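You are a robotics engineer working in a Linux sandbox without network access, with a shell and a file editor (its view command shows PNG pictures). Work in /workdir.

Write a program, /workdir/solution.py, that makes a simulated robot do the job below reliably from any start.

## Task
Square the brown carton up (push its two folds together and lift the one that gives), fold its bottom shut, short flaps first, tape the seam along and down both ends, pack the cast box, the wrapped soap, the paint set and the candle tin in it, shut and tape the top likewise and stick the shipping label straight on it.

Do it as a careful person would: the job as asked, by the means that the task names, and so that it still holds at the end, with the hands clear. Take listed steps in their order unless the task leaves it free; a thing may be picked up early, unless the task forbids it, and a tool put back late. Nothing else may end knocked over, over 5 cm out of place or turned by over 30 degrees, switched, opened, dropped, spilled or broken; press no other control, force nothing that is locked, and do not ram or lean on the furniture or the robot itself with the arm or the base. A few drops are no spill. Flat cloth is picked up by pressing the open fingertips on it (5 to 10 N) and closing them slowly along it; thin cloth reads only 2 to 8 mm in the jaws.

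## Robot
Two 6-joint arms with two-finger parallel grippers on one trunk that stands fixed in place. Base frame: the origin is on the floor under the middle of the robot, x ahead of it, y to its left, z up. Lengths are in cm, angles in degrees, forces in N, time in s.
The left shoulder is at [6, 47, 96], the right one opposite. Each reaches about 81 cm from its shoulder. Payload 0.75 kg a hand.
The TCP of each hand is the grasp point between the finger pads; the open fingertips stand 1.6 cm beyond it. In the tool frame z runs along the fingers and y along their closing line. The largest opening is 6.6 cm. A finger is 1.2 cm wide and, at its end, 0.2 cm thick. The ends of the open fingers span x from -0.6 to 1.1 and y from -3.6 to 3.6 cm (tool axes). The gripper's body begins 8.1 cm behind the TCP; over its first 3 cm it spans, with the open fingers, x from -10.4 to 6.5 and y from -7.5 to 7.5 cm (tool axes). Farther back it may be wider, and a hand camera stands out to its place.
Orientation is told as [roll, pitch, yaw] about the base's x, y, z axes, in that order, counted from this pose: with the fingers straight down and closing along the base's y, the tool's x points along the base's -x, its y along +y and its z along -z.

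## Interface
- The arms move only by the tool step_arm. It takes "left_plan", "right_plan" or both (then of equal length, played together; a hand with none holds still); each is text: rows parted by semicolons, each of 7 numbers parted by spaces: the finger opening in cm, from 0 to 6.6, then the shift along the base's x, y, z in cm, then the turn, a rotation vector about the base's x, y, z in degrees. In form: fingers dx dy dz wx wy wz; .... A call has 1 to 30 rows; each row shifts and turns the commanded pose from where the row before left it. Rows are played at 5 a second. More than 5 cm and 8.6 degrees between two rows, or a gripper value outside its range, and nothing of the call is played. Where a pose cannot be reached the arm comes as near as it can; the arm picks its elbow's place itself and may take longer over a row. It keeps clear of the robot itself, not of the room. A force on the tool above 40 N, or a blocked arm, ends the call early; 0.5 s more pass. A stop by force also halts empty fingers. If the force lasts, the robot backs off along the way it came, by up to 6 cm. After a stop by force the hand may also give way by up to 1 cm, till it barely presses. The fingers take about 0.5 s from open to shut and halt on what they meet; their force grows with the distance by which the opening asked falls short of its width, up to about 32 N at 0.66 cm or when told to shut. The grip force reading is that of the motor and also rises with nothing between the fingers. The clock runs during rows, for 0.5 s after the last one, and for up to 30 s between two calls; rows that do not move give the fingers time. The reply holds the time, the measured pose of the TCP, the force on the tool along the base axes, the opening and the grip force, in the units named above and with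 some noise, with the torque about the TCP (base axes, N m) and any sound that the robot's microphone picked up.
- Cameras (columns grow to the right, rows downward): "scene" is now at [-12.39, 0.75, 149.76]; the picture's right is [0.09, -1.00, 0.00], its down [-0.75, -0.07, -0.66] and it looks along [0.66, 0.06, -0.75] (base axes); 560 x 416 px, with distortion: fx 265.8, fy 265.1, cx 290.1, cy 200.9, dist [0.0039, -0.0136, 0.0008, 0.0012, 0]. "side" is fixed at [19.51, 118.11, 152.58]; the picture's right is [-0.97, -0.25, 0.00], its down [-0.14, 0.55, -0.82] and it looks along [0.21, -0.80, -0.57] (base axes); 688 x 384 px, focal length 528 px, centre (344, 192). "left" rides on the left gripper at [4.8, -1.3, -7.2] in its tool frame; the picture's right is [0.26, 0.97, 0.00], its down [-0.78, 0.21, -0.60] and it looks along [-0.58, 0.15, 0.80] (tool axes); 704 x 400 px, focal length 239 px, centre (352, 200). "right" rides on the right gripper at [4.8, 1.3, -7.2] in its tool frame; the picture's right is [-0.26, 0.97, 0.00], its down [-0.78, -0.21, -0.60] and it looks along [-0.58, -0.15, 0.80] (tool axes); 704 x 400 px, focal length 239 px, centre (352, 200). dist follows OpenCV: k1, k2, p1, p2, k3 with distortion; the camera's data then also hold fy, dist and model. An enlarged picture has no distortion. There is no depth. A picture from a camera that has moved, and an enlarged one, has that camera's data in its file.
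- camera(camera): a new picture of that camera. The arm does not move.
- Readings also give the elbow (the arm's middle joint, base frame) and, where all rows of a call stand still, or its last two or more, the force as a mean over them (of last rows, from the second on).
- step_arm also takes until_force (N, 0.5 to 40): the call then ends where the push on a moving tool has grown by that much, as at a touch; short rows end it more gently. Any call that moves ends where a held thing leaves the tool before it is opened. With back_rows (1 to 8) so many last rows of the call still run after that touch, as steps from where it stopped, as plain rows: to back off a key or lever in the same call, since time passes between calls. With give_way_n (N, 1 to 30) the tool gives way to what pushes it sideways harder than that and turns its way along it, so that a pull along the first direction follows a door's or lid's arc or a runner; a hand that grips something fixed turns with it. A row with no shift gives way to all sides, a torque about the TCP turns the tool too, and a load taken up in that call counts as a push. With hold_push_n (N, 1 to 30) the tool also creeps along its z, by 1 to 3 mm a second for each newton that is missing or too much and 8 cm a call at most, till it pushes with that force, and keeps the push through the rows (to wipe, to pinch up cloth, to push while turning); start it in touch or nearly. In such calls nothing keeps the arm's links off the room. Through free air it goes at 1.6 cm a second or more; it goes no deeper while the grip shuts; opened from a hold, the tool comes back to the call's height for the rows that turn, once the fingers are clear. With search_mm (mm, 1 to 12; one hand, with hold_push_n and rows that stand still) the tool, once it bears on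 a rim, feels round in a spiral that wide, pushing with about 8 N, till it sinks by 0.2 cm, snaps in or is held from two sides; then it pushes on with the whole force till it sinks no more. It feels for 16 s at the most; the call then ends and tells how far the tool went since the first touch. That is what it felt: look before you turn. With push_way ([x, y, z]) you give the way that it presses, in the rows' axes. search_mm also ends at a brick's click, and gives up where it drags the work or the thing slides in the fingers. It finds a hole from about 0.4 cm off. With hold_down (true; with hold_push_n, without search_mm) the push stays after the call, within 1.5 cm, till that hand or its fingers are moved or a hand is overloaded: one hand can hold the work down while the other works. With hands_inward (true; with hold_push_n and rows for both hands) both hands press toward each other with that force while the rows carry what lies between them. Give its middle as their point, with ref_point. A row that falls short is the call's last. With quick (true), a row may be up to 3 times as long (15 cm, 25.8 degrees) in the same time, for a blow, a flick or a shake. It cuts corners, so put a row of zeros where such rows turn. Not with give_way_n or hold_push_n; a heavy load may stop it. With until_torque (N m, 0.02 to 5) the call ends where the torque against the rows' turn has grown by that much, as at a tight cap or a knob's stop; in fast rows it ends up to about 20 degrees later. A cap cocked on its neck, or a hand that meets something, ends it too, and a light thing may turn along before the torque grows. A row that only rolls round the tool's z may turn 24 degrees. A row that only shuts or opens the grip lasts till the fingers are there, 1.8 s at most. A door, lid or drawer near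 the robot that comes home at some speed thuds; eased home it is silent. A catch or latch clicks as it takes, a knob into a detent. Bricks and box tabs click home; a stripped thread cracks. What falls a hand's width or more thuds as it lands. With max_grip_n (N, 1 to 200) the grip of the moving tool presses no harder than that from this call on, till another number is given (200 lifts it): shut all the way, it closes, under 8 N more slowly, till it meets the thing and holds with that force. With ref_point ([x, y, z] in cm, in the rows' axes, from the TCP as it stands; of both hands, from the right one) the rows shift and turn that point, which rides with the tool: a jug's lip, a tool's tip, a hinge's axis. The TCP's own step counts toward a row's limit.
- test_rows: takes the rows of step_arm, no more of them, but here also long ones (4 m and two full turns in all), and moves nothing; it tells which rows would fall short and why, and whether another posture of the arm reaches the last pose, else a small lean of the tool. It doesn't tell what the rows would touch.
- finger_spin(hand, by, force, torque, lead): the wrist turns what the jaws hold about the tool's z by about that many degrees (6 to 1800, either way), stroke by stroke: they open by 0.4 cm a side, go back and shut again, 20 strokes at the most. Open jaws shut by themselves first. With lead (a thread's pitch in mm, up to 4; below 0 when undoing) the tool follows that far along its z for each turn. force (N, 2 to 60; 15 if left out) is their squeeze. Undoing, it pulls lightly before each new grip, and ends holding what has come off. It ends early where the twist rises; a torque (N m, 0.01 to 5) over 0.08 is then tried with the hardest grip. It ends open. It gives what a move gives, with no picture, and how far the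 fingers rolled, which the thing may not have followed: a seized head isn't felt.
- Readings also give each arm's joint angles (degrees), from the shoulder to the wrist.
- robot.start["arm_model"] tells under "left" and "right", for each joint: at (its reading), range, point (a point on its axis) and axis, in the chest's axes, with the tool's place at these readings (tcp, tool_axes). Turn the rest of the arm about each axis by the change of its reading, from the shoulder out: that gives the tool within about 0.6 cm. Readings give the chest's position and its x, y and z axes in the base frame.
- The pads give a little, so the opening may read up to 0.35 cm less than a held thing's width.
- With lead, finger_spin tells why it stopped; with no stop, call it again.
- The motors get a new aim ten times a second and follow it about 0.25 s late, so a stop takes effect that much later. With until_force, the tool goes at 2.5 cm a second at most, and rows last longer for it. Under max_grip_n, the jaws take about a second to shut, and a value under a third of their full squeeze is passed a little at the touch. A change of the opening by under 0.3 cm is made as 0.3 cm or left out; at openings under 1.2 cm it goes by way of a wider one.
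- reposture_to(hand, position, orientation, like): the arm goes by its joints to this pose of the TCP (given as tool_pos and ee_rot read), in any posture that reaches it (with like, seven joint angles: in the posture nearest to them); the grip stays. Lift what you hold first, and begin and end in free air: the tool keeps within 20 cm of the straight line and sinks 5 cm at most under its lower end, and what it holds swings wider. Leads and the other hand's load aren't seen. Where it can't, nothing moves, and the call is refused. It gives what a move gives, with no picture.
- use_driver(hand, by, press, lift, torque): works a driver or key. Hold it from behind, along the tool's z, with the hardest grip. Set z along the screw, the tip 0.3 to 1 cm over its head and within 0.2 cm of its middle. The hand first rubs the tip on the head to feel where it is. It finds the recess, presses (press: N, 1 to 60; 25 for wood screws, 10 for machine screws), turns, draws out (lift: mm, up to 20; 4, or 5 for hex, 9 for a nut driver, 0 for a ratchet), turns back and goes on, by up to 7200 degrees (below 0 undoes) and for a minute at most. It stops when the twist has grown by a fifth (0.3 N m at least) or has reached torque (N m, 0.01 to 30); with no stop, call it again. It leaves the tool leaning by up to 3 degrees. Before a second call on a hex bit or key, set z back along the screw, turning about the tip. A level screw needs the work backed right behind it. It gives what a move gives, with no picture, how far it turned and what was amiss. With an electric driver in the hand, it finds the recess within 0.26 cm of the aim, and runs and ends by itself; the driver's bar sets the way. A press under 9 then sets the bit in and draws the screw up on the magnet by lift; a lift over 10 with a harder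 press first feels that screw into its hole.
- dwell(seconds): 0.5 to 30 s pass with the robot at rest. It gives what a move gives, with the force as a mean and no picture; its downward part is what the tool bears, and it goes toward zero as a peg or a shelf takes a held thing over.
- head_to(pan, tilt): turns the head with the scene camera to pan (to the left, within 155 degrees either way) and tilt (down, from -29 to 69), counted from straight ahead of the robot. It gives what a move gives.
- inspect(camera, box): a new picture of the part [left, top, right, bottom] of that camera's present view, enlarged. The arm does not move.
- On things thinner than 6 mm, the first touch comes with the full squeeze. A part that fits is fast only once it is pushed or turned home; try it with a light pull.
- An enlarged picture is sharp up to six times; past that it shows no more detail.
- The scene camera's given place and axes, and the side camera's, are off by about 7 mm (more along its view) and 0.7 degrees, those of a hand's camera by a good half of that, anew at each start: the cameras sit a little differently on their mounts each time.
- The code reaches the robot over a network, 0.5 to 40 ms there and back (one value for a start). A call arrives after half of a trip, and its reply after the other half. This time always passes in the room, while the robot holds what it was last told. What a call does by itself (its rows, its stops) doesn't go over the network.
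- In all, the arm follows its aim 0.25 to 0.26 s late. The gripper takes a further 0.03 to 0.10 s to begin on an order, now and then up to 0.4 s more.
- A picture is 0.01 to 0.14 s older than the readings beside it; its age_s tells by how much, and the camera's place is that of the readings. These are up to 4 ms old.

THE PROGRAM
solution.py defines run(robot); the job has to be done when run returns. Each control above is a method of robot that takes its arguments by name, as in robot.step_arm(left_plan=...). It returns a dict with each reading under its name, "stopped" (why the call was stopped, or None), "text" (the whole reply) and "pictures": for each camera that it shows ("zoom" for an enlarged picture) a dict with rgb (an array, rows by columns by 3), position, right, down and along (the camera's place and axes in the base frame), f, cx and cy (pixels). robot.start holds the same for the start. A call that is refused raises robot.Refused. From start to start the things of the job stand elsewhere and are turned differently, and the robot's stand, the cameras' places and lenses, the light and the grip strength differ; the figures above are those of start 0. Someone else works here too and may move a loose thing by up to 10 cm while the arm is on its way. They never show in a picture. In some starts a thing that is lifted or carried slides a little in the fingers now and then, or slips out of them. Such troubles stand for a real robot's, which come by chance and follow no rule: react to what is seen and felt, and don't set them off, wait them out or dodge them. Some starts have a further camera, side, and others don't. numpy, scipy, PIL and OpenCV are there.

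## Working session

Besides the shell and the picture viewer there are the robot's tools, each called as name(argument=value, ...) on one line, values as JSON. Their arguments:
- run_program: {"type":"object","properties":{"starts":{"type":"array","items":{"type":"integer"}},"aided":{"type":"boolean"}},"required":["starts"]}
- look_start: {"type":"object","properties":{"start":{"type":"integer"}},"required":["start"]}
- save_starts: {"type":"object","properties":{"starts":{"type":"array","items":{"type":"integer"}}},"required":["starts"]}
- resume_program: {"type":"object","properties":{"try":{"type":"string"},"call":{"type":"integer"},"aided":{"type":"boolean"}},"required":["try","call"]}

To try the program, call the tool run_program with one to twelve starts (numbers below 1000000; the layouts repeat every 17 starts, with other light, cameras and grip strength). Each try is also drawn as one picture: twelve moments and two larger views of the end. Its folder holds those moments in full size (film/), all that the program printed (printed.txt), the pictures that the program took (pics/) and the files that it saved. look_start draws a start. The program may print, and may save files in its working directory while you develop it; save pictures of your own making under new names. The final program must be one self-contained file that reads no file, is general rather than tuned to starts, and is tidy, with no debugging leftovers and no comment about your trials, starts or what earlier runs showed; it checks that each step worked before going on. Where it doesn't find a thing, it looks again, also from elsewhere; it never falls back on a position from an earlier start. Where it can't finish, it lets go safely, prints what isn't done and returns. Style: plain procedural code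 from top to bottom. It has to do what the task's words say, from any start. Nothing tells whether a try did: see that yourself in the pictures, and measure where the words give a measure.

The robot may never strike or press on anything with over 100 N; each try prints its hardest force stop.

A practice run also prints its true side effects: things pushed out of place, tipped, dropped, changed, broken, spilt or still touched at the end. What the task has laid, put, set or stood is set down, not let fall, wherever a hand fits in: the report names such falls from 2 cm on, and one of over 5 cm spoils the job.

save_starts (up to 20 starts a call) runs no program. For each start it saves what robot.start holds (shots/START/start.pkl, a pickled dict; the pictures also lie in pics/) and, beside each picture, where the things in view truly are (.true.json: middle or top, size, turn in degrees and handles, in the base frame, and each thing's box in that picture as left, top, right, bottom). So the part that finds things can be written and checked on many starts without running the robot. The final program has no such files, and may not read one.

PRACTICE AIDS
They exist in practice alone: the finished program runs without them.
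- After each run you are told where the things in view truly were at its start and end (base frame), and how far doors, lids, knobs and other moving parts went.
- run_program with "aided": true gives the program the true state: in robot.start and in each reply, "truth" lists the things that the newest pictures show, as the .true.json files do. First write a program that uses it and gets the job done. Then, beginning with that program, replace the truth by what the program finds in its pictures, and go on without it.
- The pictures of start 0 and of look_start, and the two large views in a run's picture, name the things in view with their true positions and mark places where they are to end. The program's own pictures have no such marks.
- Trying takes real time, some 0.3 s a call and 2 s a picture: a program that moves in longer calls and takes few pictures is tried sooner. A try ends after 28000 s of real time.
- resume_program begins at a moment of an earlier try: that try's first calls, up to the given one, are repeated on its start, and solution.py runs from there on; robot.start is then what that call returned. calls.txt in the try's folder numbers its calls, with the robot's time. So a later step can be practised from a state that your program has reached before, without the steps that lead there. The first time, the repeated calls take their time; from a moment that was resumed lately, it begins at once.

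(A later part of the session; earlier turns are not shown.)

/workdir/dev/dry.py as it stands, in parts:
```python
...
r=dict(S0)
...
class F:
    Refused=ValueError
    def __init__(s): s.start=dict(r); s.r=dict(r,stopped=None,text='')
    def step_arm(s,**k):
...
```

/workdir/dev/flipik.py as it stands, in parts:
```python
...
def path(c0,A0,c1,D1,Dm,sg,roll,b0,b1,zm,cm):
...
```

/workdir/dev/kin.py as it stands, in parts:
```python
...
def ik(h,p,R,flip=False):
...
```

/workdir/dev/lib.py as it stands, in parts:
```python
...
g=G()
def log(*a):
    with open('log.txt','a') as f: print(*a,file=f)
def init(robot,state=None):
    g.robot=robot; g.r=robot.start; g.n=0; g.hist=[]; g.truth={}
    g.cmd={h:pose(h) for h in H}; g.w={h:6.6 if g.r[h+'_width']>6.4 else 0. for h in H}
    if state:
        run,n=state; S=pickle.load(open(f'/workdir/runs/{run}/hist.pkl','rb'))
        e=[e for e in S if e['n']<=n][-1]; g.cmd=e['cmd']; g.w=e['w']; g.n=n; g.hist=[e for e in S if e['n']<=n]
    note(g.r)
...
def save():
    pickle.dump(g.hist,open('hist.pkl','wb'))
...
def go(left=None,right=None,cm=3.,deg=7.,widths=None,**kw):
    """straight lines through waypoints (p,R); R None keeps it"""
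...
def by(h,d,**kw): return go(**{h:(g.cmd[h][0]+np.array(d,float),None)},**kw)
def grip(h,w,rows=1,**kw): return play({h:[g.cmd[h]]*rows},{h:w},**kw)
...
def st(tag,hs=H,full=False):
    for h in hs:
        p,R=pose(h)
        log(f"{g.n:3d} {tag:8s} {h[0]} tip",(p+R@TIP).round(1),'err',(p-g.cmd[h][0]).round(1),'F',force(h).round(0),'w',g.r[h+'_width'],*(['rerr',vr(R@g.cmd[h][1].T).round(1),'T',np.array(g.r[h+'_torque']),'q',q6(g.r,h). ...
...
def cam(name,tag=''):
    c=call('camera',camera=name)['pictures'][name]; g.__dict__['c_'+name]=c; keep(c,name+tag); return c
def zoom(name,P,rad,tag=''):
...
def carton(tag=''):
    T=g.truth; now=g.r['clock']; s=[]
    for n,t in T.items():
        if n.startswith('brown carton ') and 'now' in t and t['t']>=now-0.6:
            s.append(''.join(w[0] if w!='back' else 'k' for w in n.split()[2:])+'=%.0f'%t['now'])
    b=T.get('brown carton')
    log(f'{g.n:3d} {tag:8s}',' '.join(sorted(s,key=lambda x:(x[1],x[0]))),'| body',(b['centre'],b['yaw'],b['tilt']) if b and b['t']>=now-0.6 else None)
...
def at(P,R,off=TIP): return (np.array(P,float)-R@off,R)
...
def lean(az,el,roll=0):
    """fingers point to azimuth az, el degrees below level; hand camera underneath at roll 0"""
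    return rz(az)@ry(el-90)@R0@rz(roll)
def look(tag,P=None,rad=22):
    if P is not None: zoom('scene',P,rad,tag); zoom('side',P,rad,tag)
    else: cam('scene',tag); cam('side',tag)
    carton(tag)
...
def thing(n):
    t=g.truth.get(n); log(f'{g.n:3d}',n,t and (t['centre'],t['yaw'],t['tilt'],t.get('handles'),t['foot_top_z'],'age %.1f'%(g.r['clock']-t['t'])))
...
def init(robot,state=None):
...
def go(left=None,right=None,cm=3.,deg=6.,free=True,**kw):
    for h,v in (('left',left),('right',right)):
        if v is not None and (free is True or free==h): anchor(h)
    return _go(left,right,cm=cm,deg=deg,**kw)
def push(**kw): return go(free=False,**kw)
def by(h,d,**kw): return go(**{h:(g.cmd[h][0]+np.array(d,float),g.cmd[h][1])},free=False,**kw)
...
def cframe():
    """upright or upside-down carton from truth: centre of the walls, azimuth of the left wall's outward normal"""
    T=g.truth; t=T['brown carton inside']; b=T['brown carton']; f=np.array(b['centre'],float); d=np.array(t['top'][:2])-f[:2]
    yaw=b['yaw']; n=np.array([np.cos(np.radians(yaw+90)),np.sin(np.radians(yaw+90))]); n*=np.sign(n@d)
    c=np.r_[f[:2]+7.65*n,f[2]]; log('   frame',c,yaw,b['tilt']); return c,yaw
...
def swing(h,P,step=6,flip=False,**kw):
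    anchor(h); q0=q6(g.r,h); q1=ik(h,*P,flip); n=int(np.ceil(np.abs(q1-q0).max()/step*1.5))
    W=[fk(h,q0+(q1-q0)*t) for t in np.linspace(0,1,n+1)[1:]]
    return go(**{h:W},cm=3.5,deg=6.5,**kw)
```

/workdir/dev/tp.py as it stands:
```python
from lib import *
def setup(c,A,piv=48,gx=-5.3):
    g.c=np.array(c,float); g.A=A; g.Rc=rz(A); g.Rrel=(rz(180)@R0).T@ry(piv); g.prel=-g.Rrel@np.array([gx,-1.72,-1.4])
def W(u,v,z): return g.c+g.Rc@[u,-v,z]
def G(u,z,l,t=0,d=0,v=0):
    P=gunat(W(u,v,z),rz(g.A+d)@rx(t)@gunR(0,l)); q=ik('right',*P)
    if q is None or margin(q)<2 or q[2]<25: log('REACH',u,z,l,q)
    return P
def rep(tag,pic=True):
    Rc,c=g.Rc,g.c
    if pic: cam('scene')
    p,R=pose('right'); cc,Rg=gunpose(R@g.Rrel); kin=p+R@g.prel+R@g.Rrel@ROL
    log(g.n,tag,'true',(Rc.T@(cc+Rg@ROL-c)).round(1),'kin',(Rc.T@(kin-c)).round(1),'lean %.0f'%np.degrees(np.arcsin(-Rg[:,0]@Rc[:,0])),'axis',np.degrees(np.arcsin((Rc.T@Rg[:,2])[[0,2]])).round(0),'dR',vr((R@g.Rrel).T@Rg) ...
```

View /workdir/v/a.png

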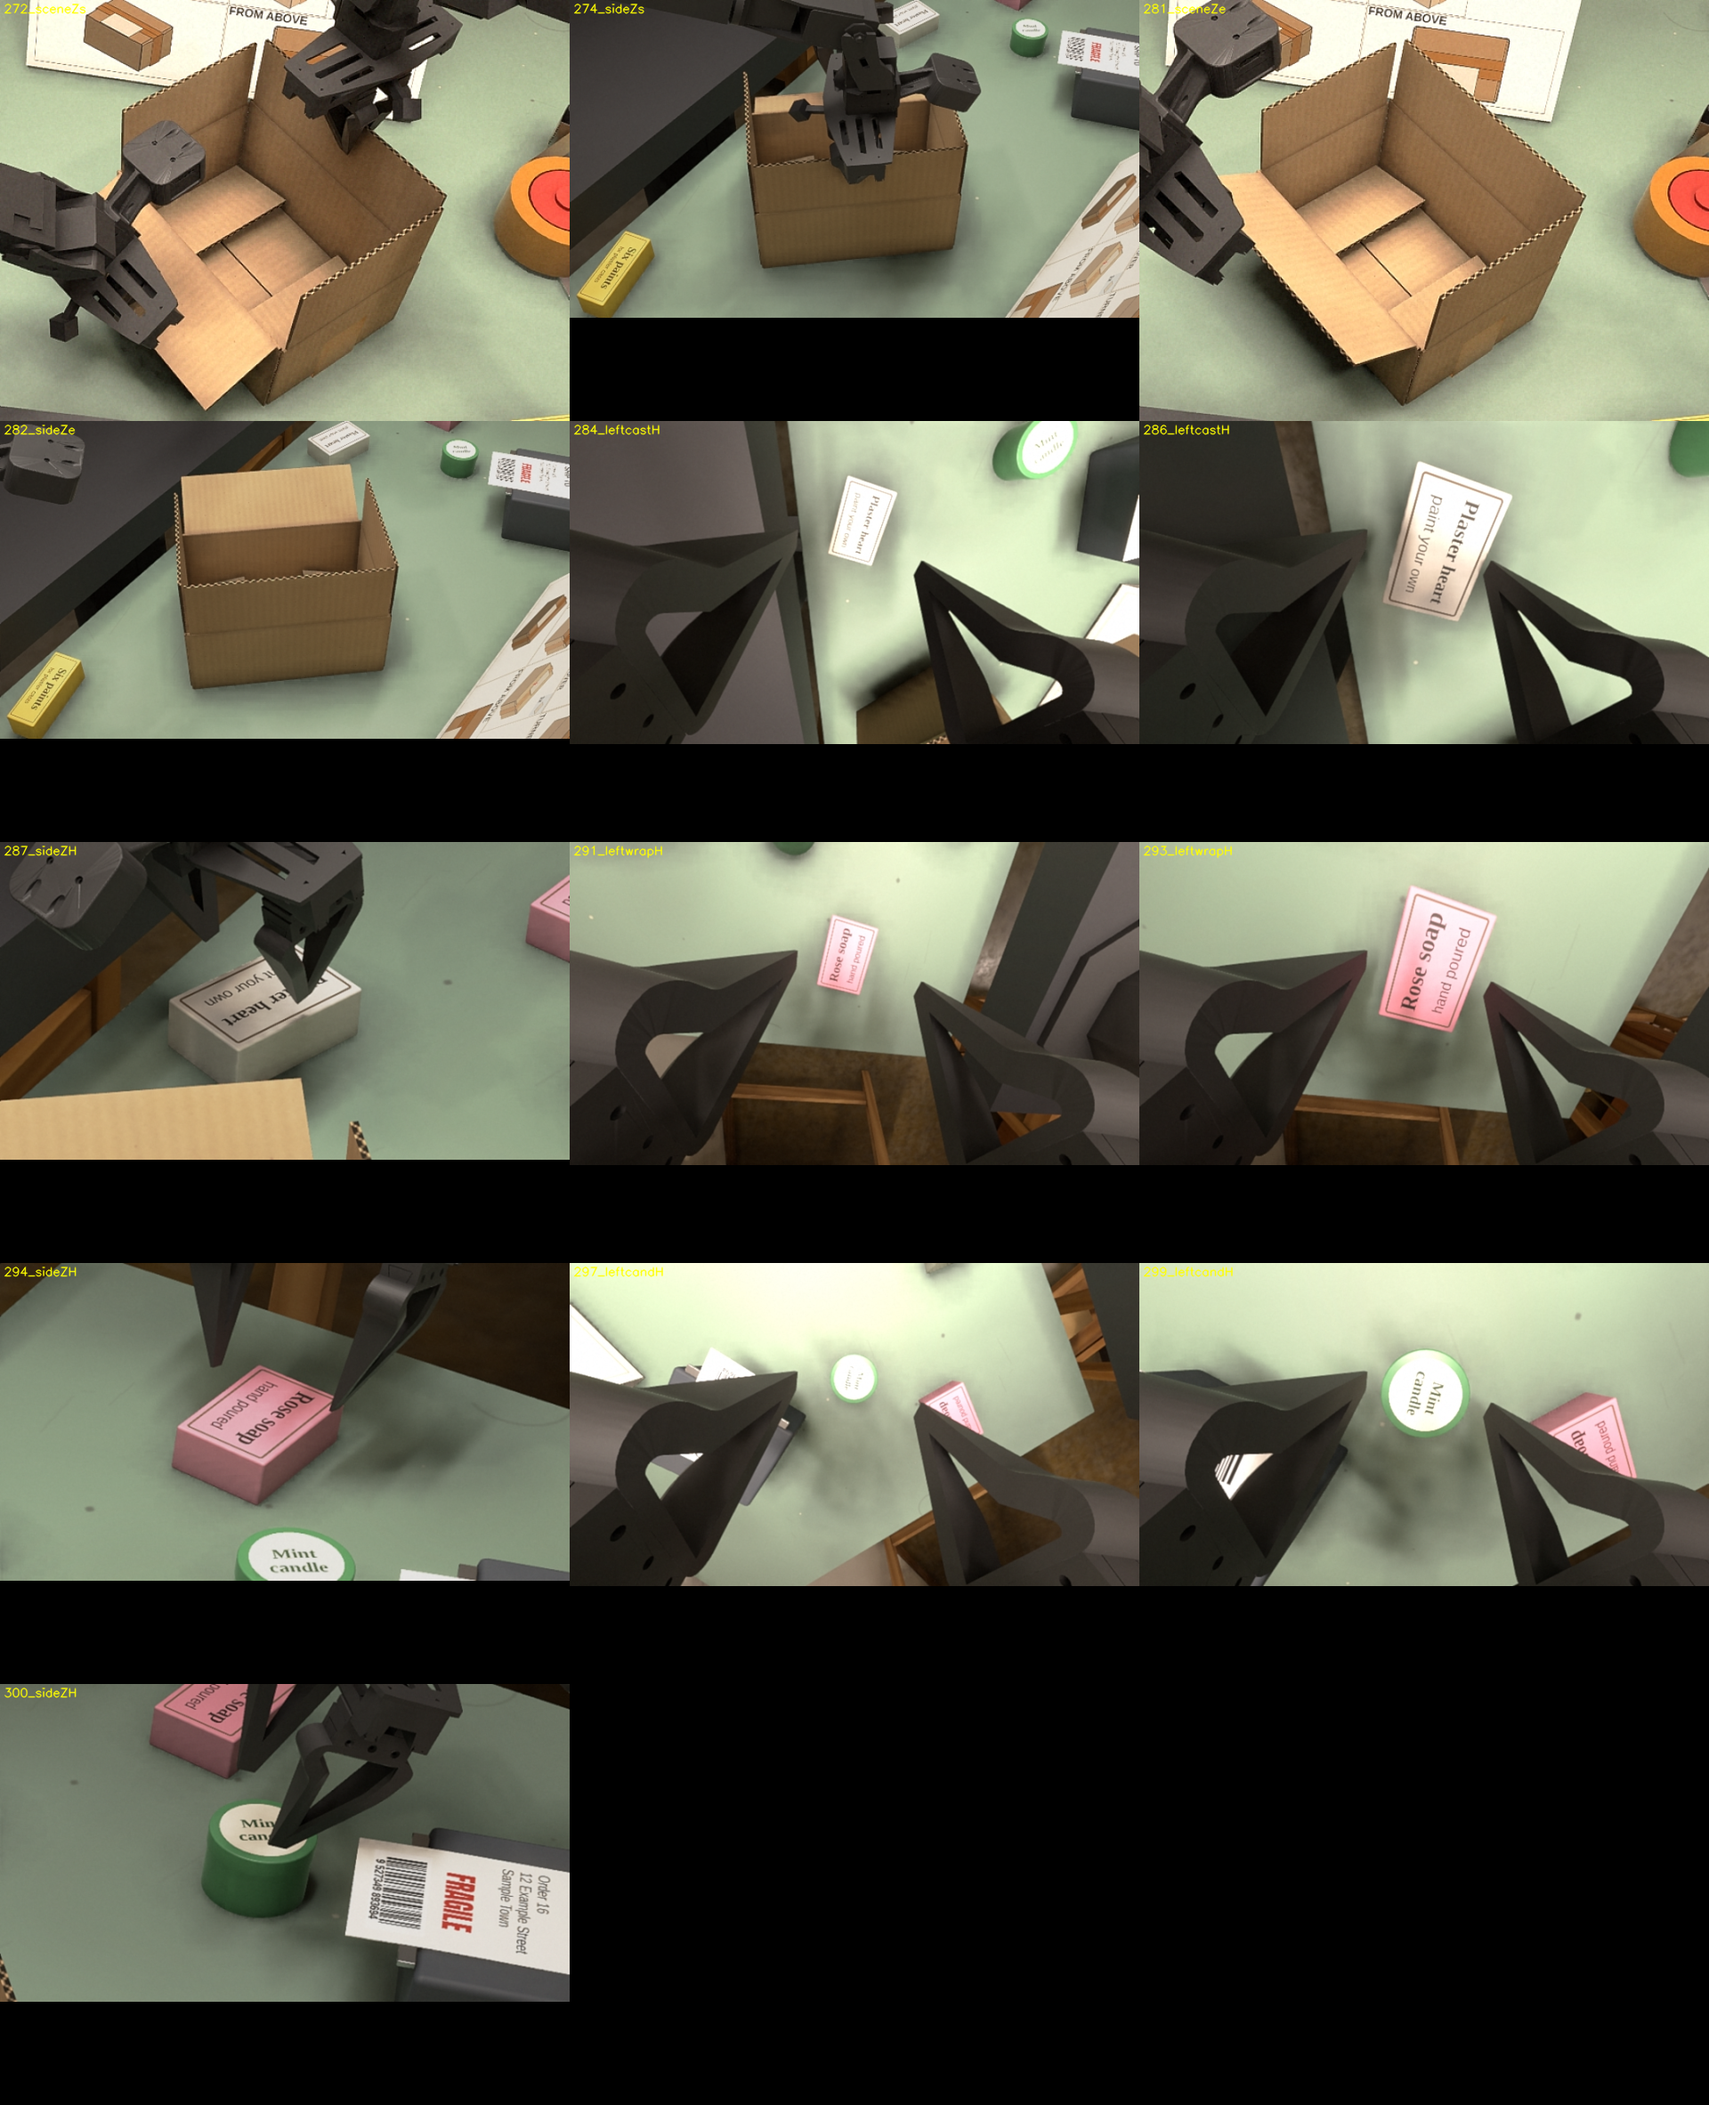

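```bash
cd /workdir; cat > solution.py <<'E'
import sys; sys.path.insert(0,'/workdir/dev')
from tp import *
def run(robot):
    init(robot,('051_start11',282))
    try: main()
    finally: save()
def main():
    c=np.array([38.48,-7.41,0]); A=222; setup(c,A)
    cam('scene')
    for n,h,u,base in (('cast box','left',-3.2,75.3),('wrapped soap','left',3.2,75.3),('candle tin','left',3.2,77.9),('paint set','right',-3.0,78.3)):
        t=g.truth[n]; P=np.array(t['centre']); P[2]=t['foot_top_z'][1]; Ht=P[2]-74; best=None; el=74 if h=='left' else 86
        for az in (t['yaw'],t['yaw']+180):
            R=lean(az,el,180); q=ik(h,*at(P,R))
            if best is None or abs(q[5])<best[0]: best=abs(q[5]),R
        R=best[1]; RD=lean(A+90,el,180); gz=Ht-1.8
        swing(h,at(P+[0,0,12],R),widths={h:6.6}); go(**{h:at(P+[0,0,1.2],R)},cm=2)
        go(**{h:at(P+[0,0,-1.8],R)},cm=0.5,until_force=14); st('dn',[h]); grip(h,0,2,max_grip_n=15)
        by(h,[0,0,22],cm=2.5); swing(h,at(W(0,0.5,96),RD)); cam(h,'H'); st('ov',[h],1)
        go(**{h:[at(W(0,0.5,base+gz+(4 if base<76 else 4.5 if h=='right' else 1.5)),RD),at(W(u,0.5,base+gz+(4 if base<76 else 4.5 if h=='right' else 1.5)),RD)]},cm=1.5)
        go(**{h:at(W(u,0.5,base+gz),RD)},cm=0.6); st('set',[h]); cam(h,'H'); thing(n); carton(); zoom('scene',W(0,0,82),16)
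        grip(h,min(6.6,g.r[h+'_width']+1.2),2,max_grip_n=200); by(h,[0,0,4],cm=1); go(**{h:at(W(0,0.5,98),RD)},cm=2); cam(h); thing(n); carton()
        if n=='candle tin': go(left=([30,28,104],None))
    go(right=([30,-30,104],None)); look('e',W(0,0,84),18); cframe()
E
python3 dev/dry.py
```

```text
   ?? no ik left [37.69 -6.53 99.47]
   ?? no ik left [37.46 -6.8  97.68]
   ?? no ik left [37.69 -6.53 99.47]
   ?? no ik left [37.39 -6.87 97.7 ]
   ?? no ik left [37.69 -6.53 99.47]
BAD 0 left [37.7 -6.1 98.3] None
BAD 0 left [37.4 -6.4 96.5] [  61.   54.   23.   -4.   89. -168.]
BAD 0 left [37.6 -6.1 98.3] None
BAD 0 left [38.3 -5.7 95.8] [  60.   54.   24.   -3.   89. -164.]
BAD 0 left [37.3 -6.6 96.5] [  61.   55.   21.   -4.   90. -168.]
BAD 0 left [37.6 -6.2 98.2] None
BAD 0 left [ 33.1  14.1 101.9] [  51.    4.   95.   -1.   67. -176.]
BAD 0 left [ 32.5  16.9 102.4] [  49.   -1.  100.   -1.   66. -179.]
BAD 0 left [ 31.8  19.8 102.8] [ 47.  -6. 105.  -0.  67. 179.]
BAD 0 left [ 31.1  22.6 103.2] [ 44. -11. 109.   1.  67. 176.]
dry ok
```

resume_program(try="051_start11", call=282, aided=true)

```text
start 11: the program ran to its end; ended at 570 s after 70 calls; force stops 0; side effects: none; picture: runs/052_start11/film.png
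truly, at the start (base frame, cm): brown carton middle [36.7, 6.3, 74.2], turned -86.0 degrees; cast box middle [25.5, 25.1, 75.5], turned -113.0 degrees; brown carton inside top [32.5, 6.0, 81.8], turned -86.0 degrees; wrapped soap middle [35.7, 46.4, 75.3], turned -97.0 degrees; paint set middle [23.5, -31.2, 75.6], turned -77.0 degrees; candle tin middle [42.9, 34.3, 75.8], turned 36.0 degrees; shipping label middle [55.2, 29.6, 81.5], turned -72.0 degrees; brown carton back bottom flap middle [29.2, -9.3, 75.1], turned to 0.0 degrees (shut 90.0, open 0.0); brown carton front bottom flap middle [28.1, 5.6, 74.2], turned to 0.0 degrees (shut 90.0, open 0.0); brown carton left bottom flap middle [28.2, 9.2, 74.8], turned to 0.0 degrees (shut 90.0, open 0.0); brown carton back wall middle [37.8, -8.6, 75.1], turned to 178.0 degrees (shut 90.0, open 0.0); brown carton left wall middle [36.4, 9.8, 74.8], turned to 2.0 degrees (shut 90.0, open 0.0); brown carton right bottom flap middle [29.9, -12.8, 74.4], turned to -0.0 degrees (shut 90.0, open 0.0); brown carton right wall middle [38.1, -12.2, 74.4], turned to 2.0 degrees (shut 90.0, open 0.0); label feeder middle [57.6, 30.4, 77.7], turned -72.0 degrees; brown carton left top flap middle [44.6, 10.5, 74.8], turned to 0.0 degrees (shut 90.0, open 0.0)
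truly, at the end (base frame, cm): brown carton middle [42.9, -13.7, 79.0], turned -138.0 degrees; cast box middle [24.8, 27.5, 75.5], turned -108.0 degrees; brown carton inside top [37.8, -8.0, 74.8], turned -138.0 degrees; wrapped soap middle [35.4, -9.3, 76.5], turned -46.0 degrees; paint set middle [23.5, -31.2, 75.6], turned -77.0 degrees; candle tin middle [39.0, -6.5, 77.8], turned 136.0 degrees; shipping label middle [55.2, 29.6, 81.5], turned -72.0 degrees; brown carton back top flap middle [30.4, 0.2, 85.7], turned to -60.8 degrees (shut 90.0, open 0.0); brown carton right top flap middle [29.4, -15.5, 87.2], turned to 0.0 degrees (shut 90.0, open 0.0); brown carton left top flap middle [46.1, -0.5, 87.2], turned to -1.4 degrees (shut 90.0, open 0.0); brown carton back wall middle [32.6, -2.3, 79.0], turned to 90.5 degrees (shut 90.0, open 0.0); brown carton front top flap middle [42.9, -13.8, 87.6], turned to -1.4 degrees (shut 90.0, open 0.0); brown carton left wall middle [46.1, -0.6, 79.0], turned to 89.5 degrees (shut 90.0, open 0.0); brown carton right wall middle [29.4, -15.5, 79.0], turned to 89.5 degrees (shut 90.0, open 0.0); brown carton left bottom flap middle [43.3, -3.1, 75.0], turned to 97.2 degrees (shut 90.0, open 0.0); brown carton back bottom flap middle [35.1, -5.2, 74.2], turned to 90.7 degrees (shut 90.0, open 0.0)
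truly, parts that move: brown carton back bottom flap turns from 90 (shut) to 0 (open) degrees: 0 at the start, 0 to 91 on the way, 90.7 at the end; brown carton front bottom flap turns from 90 (shut) to 0 (open) degrees: 0 at the start, 0 to 91.1 on the way, 90.8 at the end; brown carton left bottom flap turns from 90 (shut) to 0 (open) degrees: 0 at the start, 0 to 103.9 on the way, 97.2 at the end; brown carton back wall turns from 90 (shut) to 0 (open) degrees: 178 at the start, 90.4 to 178 on the way, 90.5 at the end; brown carton left wall turns from 90 (shut) to 0 (open) degrees: 2 at the start, 2 to 89.6 on the way, 89.5 at the end; brown carton right bottom flap turns from 90 (shut) to 0 (open) degrees: -0 at the start, -0 to 101.7 on the way, 95.9 at the end; brown carton right wall turns from 90 (shut) to 0 (open) degrees: 2 at the start, 2 to 89.6 on the way, 89.5 at the end; brown carton left top flap turns from 90 (shut) to 0 (open) degrees: 0 at the start, -1.5 to 0 on the way, -1.4 at the end
```

```bash
cd /workdir; ./show 5 380 '[ZH]'
```

```text
runs/052_start11
   ! 286 stopped in row 5 (left hand): the force on the tool changed by as much as was as 
286 dn       l tip [25.5 27.4 77.3] err [0. 0. 0.] F [ 0. -1.  4.] w 6.58
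290 ov       l tip [38.  -6.8 95.2] err [-0.1  0.2 -0.8] F [-4.  5. -0.] w 0.0 rerr [1.1 1.1 0.1] T [-0.07 -0.07  0.  ] q [  60.   57.   16.   -3.   93. -168.]
292 set      l tip [40.6 -5.  77.6] err [ 0.1 -0.1  1.1] F [ 1. -3.  4.] w 0.0
293 cast box ([24.8, 27.5, 75.5], -108.0, 0, None, [74.0, 77.0], 'age 0.0')
293          fbf=91 kbf=91 lbf=103 rbf=100 ftf=-2 ktf=-79 ltf=-1 kw=90 lw=90 | body ([43.7, -13.0, 79.0], -138.0, 90)
   ?? no ik left [37.69 -6.53 99.47]
   ! 297  ['left hand out of reach, approached as far as the arm can: row 8 (row 8: the arm is stretched; short by 0.8 cm and 0.0 degrees)']
298 cast box ([24.8, 27.5, 75.5], -108.0, 0, None, [74.0, 77.0], 'age 0.0')
298          lbf=102 rbf=100 ftf=-1 ktf=-61 ltf=-2 rtf=0 kw=90 lw=90 rw=90 | body ([43.7, -13.0, 79.0], -138.0, 90)
302 dn       l tip [35.7 46.4 74.8] err [-0. -0. -0.] F [-3. -0.  3.] w 6.61
307 ov       l tip [38.1 -6.7 95.2] err [-0.   0.3 -0.8] F [-0.  3. -1.] w 5.18 rerr [1.6 0.6 0.7] T [-0.13 -0.03 -0.03] q [  60.   59.   13.   -4.   95. -168.]
309 set      l tip [35.6 -9.  76.5] err [-0.2  0.2  0.4] F [-1.  2.  7.] w 5.18
310 wrapped soap ([35.8, -9.1, 77.0], -49.0, 3, None, [75.6, 78.5], 'age 0.0')
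310          fbf=91 kbf=91 lbf=102 rbf=98 ftf=-1 ktf=-86 rtf=0 kw=90 rw=90 | body ([43.7, -13.0, 79.0], -138.0, 90)
   ?? no ik left [37.46 -6.74 97.6 ]
   ?? no ik left [37.69 -6.53 99.47]
   ! 314  ['left hand out of reach, approached as far as the arm can: row 9 (row 9: the arm is stretched; short by 1.9 cm and 0.0 degrees)']
315 wrapped soap ([36.1, -8.7, 76.8], -49.0, 26, None, [74.4, 79.1], 'age 0.0')
315          kbf=91 rbf=98 ftf=-1 ktf=-61 ltf=-2 rtf=0 kw=90 lw=90 rw=90 | body ([43.7, -13.0, 79.0], -138.0, 90)
319 dn       l tip [43.1 34.2 75.9] err [ 0.2 -0.1  0. ] F [-3.  1.  2.] w 6.37
   ! 323  ['left hand out of reach, approached as far as the arm can: row 21 (row 21: the arm is stretched; short by 1.0 cm and 5.0 degrees)']
324 ov       l tip [42.  -1.6 95. ] err [ 3.9  5.1 -0.9] F [ 2. -3. -2.] w 5.35 rerr [ 0.5  9.8 33.5] T [ 0.14  0.14 -0.01] q [  54.   58.   14.   -1.  100. -140.]
326 set      l tip [35.7 -9.3 80.1] err [-0.  -0.2  0.3] F [-5. 12.  2.] w 5.35
327 candle tin ([35.8, -9.4, 80.0], 130.0, 5, None, [78.0, 82.1], 'age 0.0')
327          fbf=91 kbf=91 lbf=101 rbf=96 ftf=-1 ktf=-61 rtf=0 kw=90 rw=90 | body ([43.7, -13.0, 79.0], -138.0, 90)
   ?? no ik left [37.39 -6.81 97.58]
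   ?? no ik left [37.69 -6.53 99.47]
   ! 331  ['left hand out of reach, approached as far as the arm can: row 7 (row 7: the arm is stretched; short by 2.1 cm and 0.0 degrees)']
332 candle tin ([39.9, -5.7, 77.9], 137.0, 45, None, [74.5, 81.2], 'age 0.0')
332          kbf=91 rbf=97 ftf=-1 ktf=-61 ltf=-1 rtf=0 kw=90 lw=90 rw=90 | body ([43.7, -13.0, 79.0], -138.0, 90)
   ! 333  ['left hand out of reach, approached as far as the arm can: row 8 (row 8: joint 6 at its end (1 is at the shoulder); short by 1.0 cm and 1.0 degrees)']
   ! 335  ["right hand out of reach, approached as far as the arm can: row 6 (row 6: the arm would meet the robot's body; short by 1.4 cm and 0.0 degrees)"]
   ! 336  ["right hand out of reach, approached as far as the arm can: row 1 (row 1: the arm would meet the robot's body; short by 0.4 cm and 0.0 degrees)"]
336 dn       r tip [ 23.4 -31.3  79.7] err [-0.1 -0.1  4.3] F [2. 0. 3.] w 6.61
340 ov       r tip [38.  -7.1 95.3] err [-0.1 -0.1 -0.7] F [-6. -8. -2.] w 0.0 rerr [-0.6  1.  -0.3] T [ 0.13 -0.06  0.01] q [ 53.  34.  57.  -4.  91. -79.]
342 set      r tip [40.2 -5.  80. ] err [-0.2 -0.   0.3] F [2. 3. 4.] w 0.0
343 paint set ([23.5, -31.2, 75.6], -77.0, 0, None, [74.0, 77.2], 'age 0.0')
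343          fbf=91 kbf=91 lbf=98 rbf=96 ftf=-1 ktf=-61 ltf=-1 kw=90 lw=90 | body ([43.7, -13.0, 79.0], -138.0, 90)
348 paint set ([23.5, -31.2, 75.6], -77.0, 0, None, [74.0, 77.2], 'age 0.0')
348          kbf=91 lbf=97 ftf=-1 ktf=-61 ltf=-1 rtf=0 kw=90 lw=90 rw=90 | body ([42.9, -13.7, 79.0], -138.0, 90)
352 e        kbf=91 lbf=97 ftf=-1 ktf=-61 ltf=-1 rtf=0 kw=90 lw=90 rw=90 | body ([42.9, -13.7, 79.0], -138.0, 90)
   frame [37.78 -8.01 79.  ] -138.0 90
352 569.6 s inspect
12:41
```

View /workdir/v/a.png

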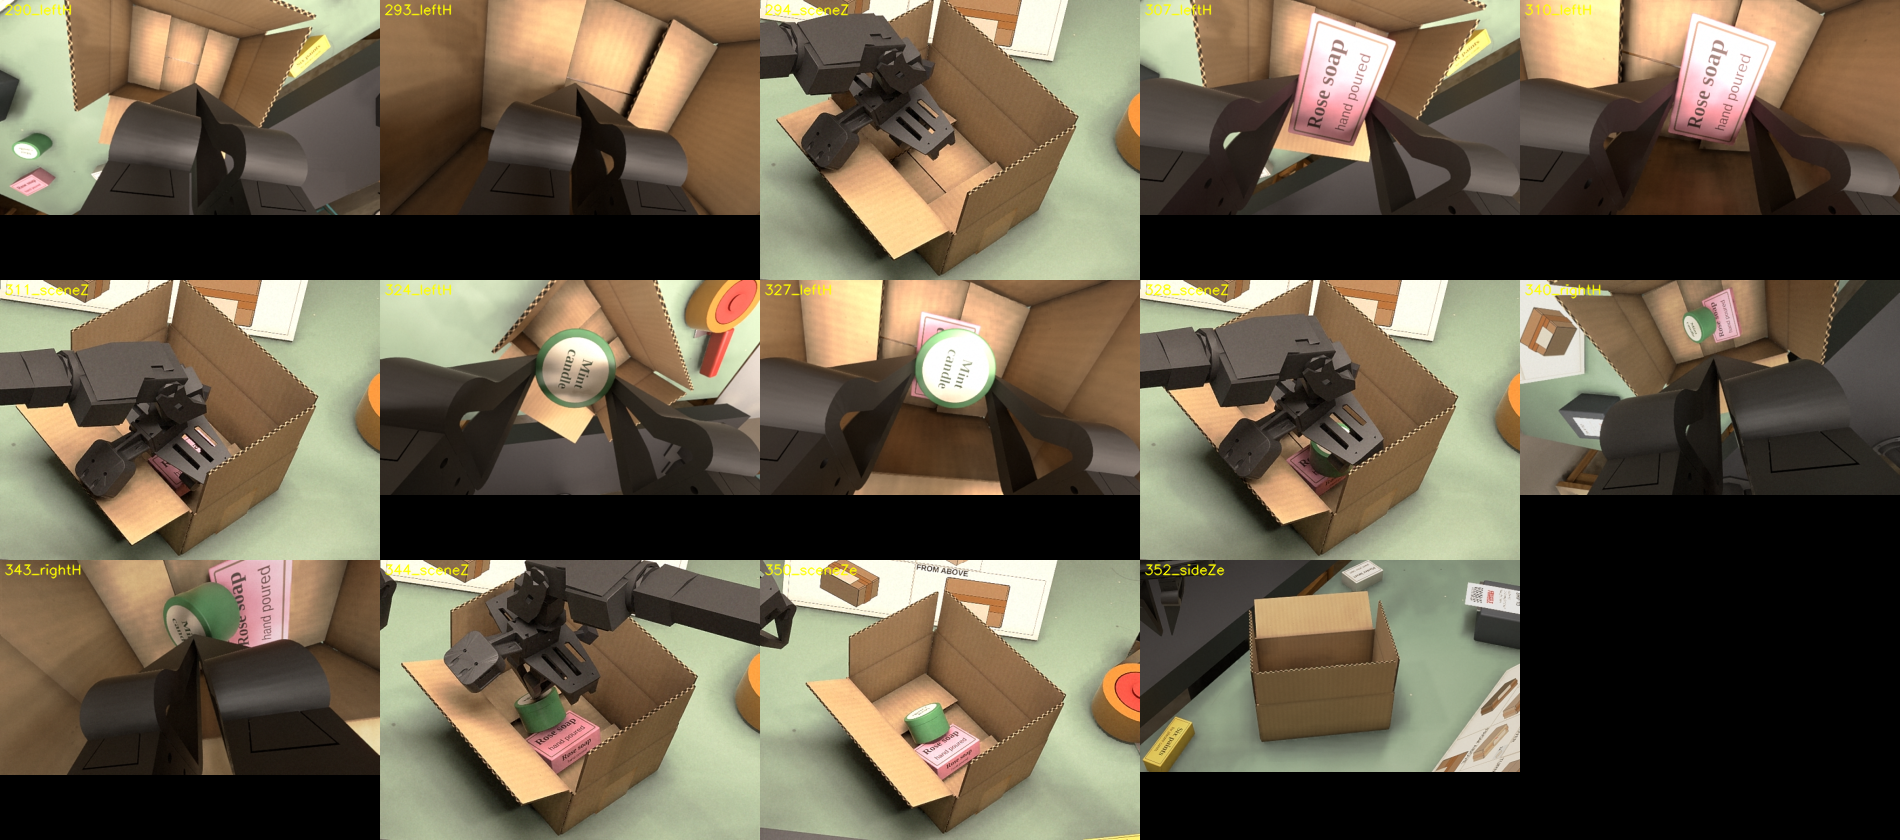

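```bash
cd /workdir
cat > solution.py <<'E'
import sys; sys.path.insert(0,'/workdir/dev')
from tp import *
def run(robot):
    init(robot,('052_start11',352))
    try: main()
    finally: save()
def main():
    c=np.array([37.78,-8.01,0]); A=222; setup(c,A); c1=np.array([35.5,-3,0]); A1=157
    swing('left',([30,30,104],lean(-20,80)),widths=dict(left=0))
    swing('right',at(W(0,-7.65,99),lean(A+180,90)),widths=dict(right=3.5))
    go(right=at(W(0,-7.65,86.5),lean(A+180,90)),cm=1); grip('right',0,2); S=[]
    for t in np.linspace(0.05,1,20):
        setup(c+(c1-c)*t,A+(A1-A)*t); S.append(at(W(0,-7.65,86.6),lean(g.A+180,90)))
    push(right=S,cm=1,deg=4); grip('right',3.5,2); by('right',[0,0,12]); cam('scene'); carton()
    c,yaw=cframe(); c[2]=0; A=yaw%180; setup(c,A); h=83.4
    RR=lean(A-90,60); RL=lean(A+180,37,-60); log(RL.round(2), ik('left',*at(W(-5,2,h),RL)))
    def arc(t,r=5.5): return 11.1-r*np.sin(np.radians(t)),h+r*np.cos(np.radians(t))+0.3
    def both(t): u,z=arc(t); return dict(left=at(W(u,2,z),RL),right=at(W(-u,-3,z),RR))
    swing('right',at(W(-14,-3,98),RR),widths=dict(right=0)); swing('left',at(W(14,2,98),RL))
    go(**both(-30),cm=1.5); st('pre',full=True); look('a',W(0,0,88),20)
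    S=[both(t) for t in range(-20,96,10)]+[both(96)]; push(**{k:[s[k] for s in S] for k in H},cm=0.8); st('f'); look('b',W(0,0,88),20)
    for u in (2,-1,-3,-5.5):
        push(left=at(W(u,2,h+0.5),RL),cm=0.7); st('u',['left']); cam('scene'); carton()
    push(left=at(W(-5.5,2,h-0.2),RL),cm=0.7); look('c',W(0,0,88),20)
    push(right=[at(W(-6,-4,h+3),RR),at(W(-6,-9,h+11),RR)],cm=1); look('d',W(0,0,88),20)
E
python3 dev/dry.py; cat /tmp/dry/log.txt | head -8
```

```text
   ! 353  ['']
   ! 354  ['']
   ! 355  ['']
   ! 356  ['']
   ! 357  ['']
   ! 358  ['']
   ! 359  ['']
   ! 360  ['']Traceback (most recent call last):
  File "/workdir/dev/dry.py", line 31, in <module>
    runpy.run_path('/workdir/solution.py')['run'](F()); os.system("grep -i -E 'reach|no ik' log.txt | head -5"); print('dry ok')
    ~~~~~~~~~~~~~~~~~~~~~~~~~~~~~~~~~~~~~~~~~~~~~^^^^^
  File "/workdir/solution.py", line 5, in run
    try: main()
         ~~~~^^
  File "/workdir/solution.py", line 19, in main
    swing('right',at(W(-14,-3,98),RR),widths=dict(right=0)); swing('left',at(W(14,2,98),RL))
                                                             ~~~~~^^^^^^^^^^^^^^^^^^^^^^^^^^
  File "/workdir/dev/lib.py", line 237, in swing
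    anchor(h); q0=q6(g.r,h); q1=ik(h,*P,flip); n=int(np.ceil(np.abs(q1-q0).max()/step*1.5))
                                                                    ~~^~~
TypeError: unsupported operand type(s) for -: 'NoneType' and 'float'
```

```bash
cd /workdir; sed -i "s/    c,yaw=cframe(); c\[2\]=0; A=yaw%180; setup(c,A); h=83.4/    c,yaw=cframe(); c[2]=0; A=yaw%180; h=83.4\n    if A<100: c,A=c1,A1\n    setup(c,A)/" solution.py; sed -i "s/stopped=None,text=''/stopped=None,text='clock'/" dev/dry.py; python3 dev/dry.py; cat /tmp/dry/log.txt | head -8; python3 - <<'E'
import sys; sys.path.insert(0,'/workdir/dev')
from lib import *
for r in (60,-60): print(r,lean(0,37,r)@[-11,0,-11],lean(0,37,r)@[0,7.5,-8.6],lean(0,37,r)@[0,-7.5,-8.6])
E
```

```text
BAD 0 left [22.6  5.5 90.3] [ 87.  16. 118. -74.  48. 178.]
BAD 0 left [22.6  5.6 89. ] [  87.   17.  119.  -76.   48. -179.]
BAD 0 left [23.2  5.2 89.5] [  86.   17.  118.  -76.   47. -180.]
BAD 0 left [23.6  4.8 90. ] [ 85.  17. 117. -76.  47. 179.]
BAD 0 left [24.   4.6 90. ] [ 85.  18. 116. -76.  47. 179.]
BAD 0 left [24.5  4.4 90.1] [ 84.  18. 116. -76.  46. 178.]
BAD 0 left [24.9  4.2 90.2] [ 83.  18. 115. -76.  46. 177.]
BAD 0 left [25.4  4.  90.2] [ 83.  18. 114. -76.  46. 177.]
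BAD 0 left [25.8  3.9 90.2] [ 82.  19. 114. -76.  45. 176.]
BAD 0 left [26.2  3.7 90.1] [ 82.  19. 113. -76.  45. 176.]
BAD 0 left [26.7  3.5 90. ] [ 81.  20. 113. -77.  44. 176.]
BAD 0 left [27.1  3.3 89.9] [ 80.  20. 112. -77.  44. 176.]
BAD 0 left [27.5  3.2 89.7] [ 80.  21. 112. -77.  43. 176.]
BAD 0 left [27.9  3.  89.4] [ 79.  21. 111. -78.  43. 176.]
BAD 0 left [28.3  2.8 89.2] [ 79.  22. 111. -78.  43. 176.]
BAD 0 left [28.6  2.7 88.9] [ 78.  23. 110. -79.  42. 176.]
BAD 0 left [28.9  2.6 88.5] [ 78.  23. 110. -79.  42. 177.]
BAD 0 left [29.2  2.4 88.2] [ 77.  24. 110. -80.  42. 177.]
BAD 0 left [29.5  2.3 87.8] [ 77.  25. 109. -80.  41. 178.]
BAD 0 left [29.8  2.2 87.4] [ 77.  26. 109. -81.  41. 178.]
BAD 0 left [29.9  2.2 87. ] [ 77.  26. 109. -82.  41. 179.]
BAD 0 left [30.1  2.1 86.5] [ 76.  27. 109. -83.  40. 180.]
BAD 0 left [30.2  2.  86.1] [  76.   28.  109.  -83.   40. -179.]
BAD 0 left [30.4  2.  85.6] [  76.   28.  108.  -84.   40. -178.]
BAD 0 left [30.4  2.  85.1] [  76.   29.  108.  -85.   40. -177.]
BAD 0 left [30.4  2.  84.6] [  76.   30.  108.  -86.   40. -176.]
BAD 0 left [31.   1.8 84.2] [  75.   31.  108.  -87.   39. -176.]
BAD 0 left [31.5  1.5 84.3] [  75.   31.  107.  -86.   39. -177.]
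BAD 0 left [32.1  1.3 84.4] [  74.   32.  106.  -86.   39. -178.]
BAD 0 left [32.6  1.1 84.6] [  73.   32.  105.  -85.   38. -179.]
BAD 0 left [33.2  0.8 84.7] [ 73.  32. 104. -85.  38. 179.]
BAD 0 left [33.8  0.6 84.8] [ 72.  33. 103. -85.  38. 178.]
BAD 0 left [34.3  0.4 84.8] [ 71.  33. 102. -84.  37. 177.]
BAD 0 left [34.9  0.1 84.8] [ 71.  34. 100. -84.  37. 176.]
BAD 0 left [35.4 -0.1 84.8] [ 70.  34.  99. -83.  36. 175.]
dry ok
361          kbf=91 lbf=97 ftf=-1 ktf=-61 ltf=-1 rtf=0 kw=90 lw=90 rw=90 | body ([42.9, -13.7, 79.0], -138.0, 90)
   frame [37.78 -8.01 79.  ] -138.0 90
[[-0.62 -0.28  0.74]
 [-0.68  0.66 -0.31]
 [-0.4  -0.69 -0.6 ]] [ 66.07  39.91  88.66 -78.92  33.76 166.11]
365 pre      l tip [23.7  5.  87.9] err [ 0.1  0.7 -0.5] F [ 1. -1. -1.] w 0.0 rerr [1.  0.  0.2] T [-0.01  0.03 -0.04] q [  87.   17.  119.  -76.   48. -179.]
365 pre      r tip [ 46.7 -11.   88.5] err [-0.4  0.2  0. ] F [4. 4. 1.] w 0.0 rerr [0.  0.  0.4] T [ 0.12 -0.12  0.02] q [ 36.  25.  91.  24.  40. -47.]
367 a        kbf=91 lbf=97 ftf=-1 ktf=-61 ltf=-1 rtf=0 kw=90 lw=90 rw=90 | body ([42.9, -13.7, 79.0], -138.0, 90)
60 [-5.48 -9.53 11.01] [-2.96  3.75 10.36] [-10.78  -3.75  -0.01]
-60 [-5.48  9.53 11.01] [-10.78   3.75  -0.01] [-2.96 -3.75 10.36]
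```

```bash
cd /workdir; python3 - <<'E'
s=open('solution.py').read()
s=s.replace("RL=lean(A+180,37,-60)","RL=lean(A+180,40,-85)").replace("W(u,2,","W(u,2.5,").replace("W(-5.5,2,","W(-5.5,2.5,").replace("swing('left',at(W(14,2,98),RL))","swing('left',([28,20,106],RL)); go(left=at(W(14,2,98),RL))").replace("RR=lean(A-90,60)","RR=lean(A-90,50)")
open('solution.py','w').write(s)
E
python3 dev/dry.py | tail -20
```

```text
BAD 0 left [ 24.4   9.4 101. ] [ 82.  -3. 117. -57.  52. 175.]
BAD 0 left [23.4  6.9 99.8] [ 84.   3. 113. -57.  53. 178.]
BAD 0 left [22.5  4.5 98.6] [  86.    8.  109.  -58.   54. -180.]
BAD 0 left [22.6  4.9 97. ] [  86.    9.  111.  -60.   52. -177.]
BAD 0 left [40.3 -1.6 84.7] [  65.   38.   89.  -72.   33. -176.]
BAD 0 left [40.9 -1.8 84.7] [  64.   39.   87.  -71.   32. -178.]
BAD 0 left [40.8 -1.5 83.7] [  64.   40.   88.  -72.   32. -176.]
dry ok
```

```bash
cd /workdir; python3 - <<'E'
import sys; sys.path.insert(0,'/workdir/dev')
from tp import *
for c,A in (([35.5,-3,0],157),([38,-10,0],155),([40,0,0],150)):
  setup(c,A)
  for dy in (-15,0,15):
    for r in (-45,-60,-75,-90,-105):
        R=lean(A+180+dy,38,r); print(c,dy,r,[ik('left',*at(W(u,2.5,z),R))[3:].round(0).tolist() for u,z in ((14,92),(5,83.5),(-5.5,83.5),(-5.5,92))])
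E
```

```text
[35.5, -3, 0] -15 -45 [[-80.0, 34.0, 154.0], [-108.0, 26.0, 176.0], [-93.0, 17.0, 152.0], [-58.0, 21.0, 116.0]]
[35.5, -3, 0] -15 -60 [[-81.0, 34.0, 169.0], [-108.0, 26.0, -169.0], [-93.0, 17.0, 167.0], [-59.0, 21.0, 131.0]]
[35.5, -3, 0] -15 -75 [[-81.0, 34.0, -175.0], [-108.0, 26.0, -154.0], [-93.0, 17.0, -177.0], [-59.0, 20.0, 146.0]]
[35.5, -3, 0] -15 -90 [[-81.0, 34.0, -160.0], [-108.0, 26.0, -139.0], [-94.0, 17.0, -162.0], [-59.0, 20.0, 162.0]]
[35.5, -3, 0] -15 -105 [[-81.0, 34.0, -145.0], [-108.0, 26.0, -123.0], [-94.0, 18.0, -146.0], [-60.0, 20.0, 177.0]]
[35.5, -3, 0] 0 -45 [[-70.0, 49.0, 157.0], [-85.0, 39.0, 166.0], [-76.0, 33.0, 148.0], [-61.0, 37.0, 129.0]]
[35.5, -3, 0] 0 -60 [[-70.0, 49.0, 172.0], [-85.0, 39.0, -178.0], [-76.0, 33.0, 163.0], [-61.0, 37.0, 144.0]]
[35.5, -3, 0] 0 -75 [[-70.0, 49.0, -173.0], [-85.0, 39.0, -163.0], [-77.0, 33.0, 178.0], [-61.0, 37.0, 159.0]]
[35.5, -3, 0] 0 -90 [[-70.0, 49.0, -158.0], [-85.0, 39.0, -148.0], [-77.0, 33.0, -167.0], [-61.0, 37.0, 174.0]]
[35.5, -3, 0] 0 -105 [[-70.0, 49.0, -143.0], [-85.0, 39.0, -133.0], [-77.0, 33.0, -151.0], [-61.0, 37.0, -170.0]]
[35.5, -3, 0] 15 -45 [[-61.0, 63.0, 160.0], [-70.0, 52.0, 164.0], [-65.0, 49.0, 147.0], [-58.0, 54.0, 135.0]]
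[35.5, -3, 0] 15 -60 [[-61.0, 63.0, 175.0], [-70.0, 52.0, 179.0], [-65.0, 49.0, 162.0], [-58.0, 54.0, 150.0]]
[35.5, -3, 0] 15 -75 [[-61.0, 63.0, -170.0], [-70.0, 52.0, -166.0], [-66.0, 49.0, 178.0], [-58.0, 54.0, 165.0]]
[35.5, -3, 0] 15 -90 [[-61.0, 63.0, -155.0], [-70.0, 52.0, -151.0], [-66.0, 49.0, -167.0], [-58.0, 54.0, -180.0]]
[35.5, -3, 0] 15 -105 [[-61.0, 63.0, -140.0], [-70.0, 52.0, -136.0], [-66.0, 49.0, -152.0], [-58.0, 54.0, -164.0]]
[38, -10, 0] -15 -45 [[-74.0, 31.0, 143.0], [-90.0, 23.0, 155.0], [-58.0, 20.0, 115.0], [-39.0, 27.0, 94.0]]
[38, -10, 0] -15 -60 [[-75.0, 31.0, 159.0], [-91.0, 23.0, 170.0], [-58.0, 20.0, 130.0], [-39.0, 27.0, 110.0]]
[38, -10, 0] -15 -75 [[-75.0, 31.0, 174.0], [-91.0, 23.0, -175.0], [-59.0, 20.0, 146.0], [-39.0, 27.0, 125.0]]
[38, -10, 0] -15 -90 [[-75.0, 31.0, -171.0], [-91.0, 23.0, -159.0], [-59.0, 20.0, 161.0], [-40.0, 27.0, 140.0]]
[38, -10, 0] -15 -105 [[-75.0, 31.0, -156.0], [-92.0, 23.0, -144.0], [-59.0, 19.0, 176.0], [-40.0, 27.0, 155.0]]
[38, -10, 0] 0 -45 [[-66.0, 47.0, 147.0], [-75.0, 38.0, 151.0], [-59.0, 37.0, 126.0], [-48.0, 43.0, 112.0]]
[38, -10, 0] 0 -60 [[-67.0, 47.0, 162.0], [-75.0, 38.0, 166.0], [-59.0, 37.0, 141.0], [-49.0, 43.0, 127.0]]
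[38, -10, 0] 0 -75 [[-67.0, 47.0, 177.0], [-75.0, 38.0, -179.0], [-59.0, 36.0, 156.0], [-49.0, 43.0, 143.0]]
[38, -10, 0] 0 -90 [[-67.0, 47.0, -167.0], [-75.0, 38.0, -164.0], [-59.0, 36.0, 171.0], [-49.0, 43.0, 158.0]]
[38, -10, 0] 0 -105 [[-67.0, 47.0, -152.0], [-75.0, 38.0, -149.0], [-59.0, 36.0, -174.0], [-49.0, 43.0, 173.0]]
[38, -10, 0] 15 -45 [[-60.0, 62.0, 150.0], [-64.0, 54.0, 150.0], [-54.0, 56.0, 128.0], [-49.0, 62.0, 118.0]]
[38, -10, 0] 15 -60 [[-60.0, 62.0, 166.0], [-64.0, 54.0, 165.0], [-55.0, 55.0, 144.0], [-49.0, 62.0, 133.0]]
[38, -10, 0] 15 -75 [[-60.0, 62.0, -179.0], [-64.0, 54.0, -180.0], [-55.0, 55.0, 159.0], [-49.0, 62.0, 149.0]]
[38, -10, 0] 15 -90 [[-60.0, 62.0, -164.0], [-64.0, 53.0, -164.0], [-55.0, 55.0, 174.0], [-49.0, 62.0, 164.0]]
[38, -10, 0] 15 -105 [[-60.0, 62.0, -149.0], [-64.0, 53.0, -149.0], [-55.0, 55.0, -171.0], [-50.0, 62.0, 179.0]]
[40, 0, 0] -15 -45 [[-100.0, 17.0, 159.0], [-145.0, 17.0, -161.0], [-117.0, 6.0, 167.0], [-29.0, 11.0, 78.0]]
[40, 0, 0] -15 -60 [[-101.0, 17.0, 175.0], [-145.0, 18.0, -146.0], [-118.0, 6.0, -177.0], [-29.0, 11.0, 93.0]]
[40, 0, 0] -15 -75 [[-101.0, 17.0, -170.0], [-145.0, 18.0, -131.0], [-120.0, 6.0, -161.0], [-30.0, 10.0, 108.0]]
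[40, 0, 0] -15 -90 [[-102.0, 17.0, -154.0], [-145.0, 18.0, -115.0], [-121.0, 6.0, -145.0], [-30.0, 10.0, 123.0]]
[40, 0, 0] -15 -105 [[-102.0, 17.0, -139.0], [-146.0, 18.0, -100.0], [-122.0, 6.0, -129.0], [-30.0, 10.0, 139.0]]
[40, 0, 0] 0 -45 [[-82.0, 33.0, 156.0], [-105.0, 27.0, 175.0], [-84.0, 21.0, 146.0], [-58.0, 25.0, 118.0]]
[40, 0, 0] 0 -60 [[-82.0, 33.0, 171.0], [-105.0, 27.0, -170.0], [-85.0, 21.0, 162.0], [-58.0, 25.0, 133.0]]
[40, 0, 0] 0 -75 [[-82.0, 33.0, -174.0], [-106.0, 27.0, -155.0], [-85.0, 21.0, 177.0], [-58.0, 25.0, 148.0]]
[40, 0, 0] 0 -90 [[-82.0, 33.0, -159.0], [-106.0, 27.0, -140.0], [-85.0, 21.0, -168.0], [-59.0, 25.0, 163.0]]
[40, 0, 0] 0 -105 [[-83.0, 33.0, -143.0], [-106.0, 27.0, -124.0], [-86.0, 21.0, -152.0], [-59.0, 25.0, 179.0]]
[40, 0, 0] 15 -45 [[-71.0, 48.0, 158.0], [-83.0, 40.0, 166.0], [-72.0, 37.0, 145.0], [-59.0, 42.0, 129.0]]
[40, 0, 0] 15 -60 [[-71.0, 48.0, 173.0], [-83.0, 40.0, -179.0], [-72.0, 37.0, 160.0], [-59.0, 41.0, 144.0]]
[40, 0, 0] 15 -75 [[-71.0, 48.0, -172.0], [-84.0, 40.0, -163.0], [-72.0, 37.0, 175.0], [-59.0, 41.0, 159.0]]
[40, 0, 0] 15 -90 [[-71.0, 48.0, -157.0], [-84.0, 40.0, -148.0], [-72.0, 37.0, -169.0], [-59.0, 41.0, 174.0]]
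[40, 0, 0] 15 -105 [[-71.0, 48.0, -141.0], [-84.0, 40.0, -133.0], [-72.0, 37.0, -154.0], [-59.0, 41.0, -171.0]]
```

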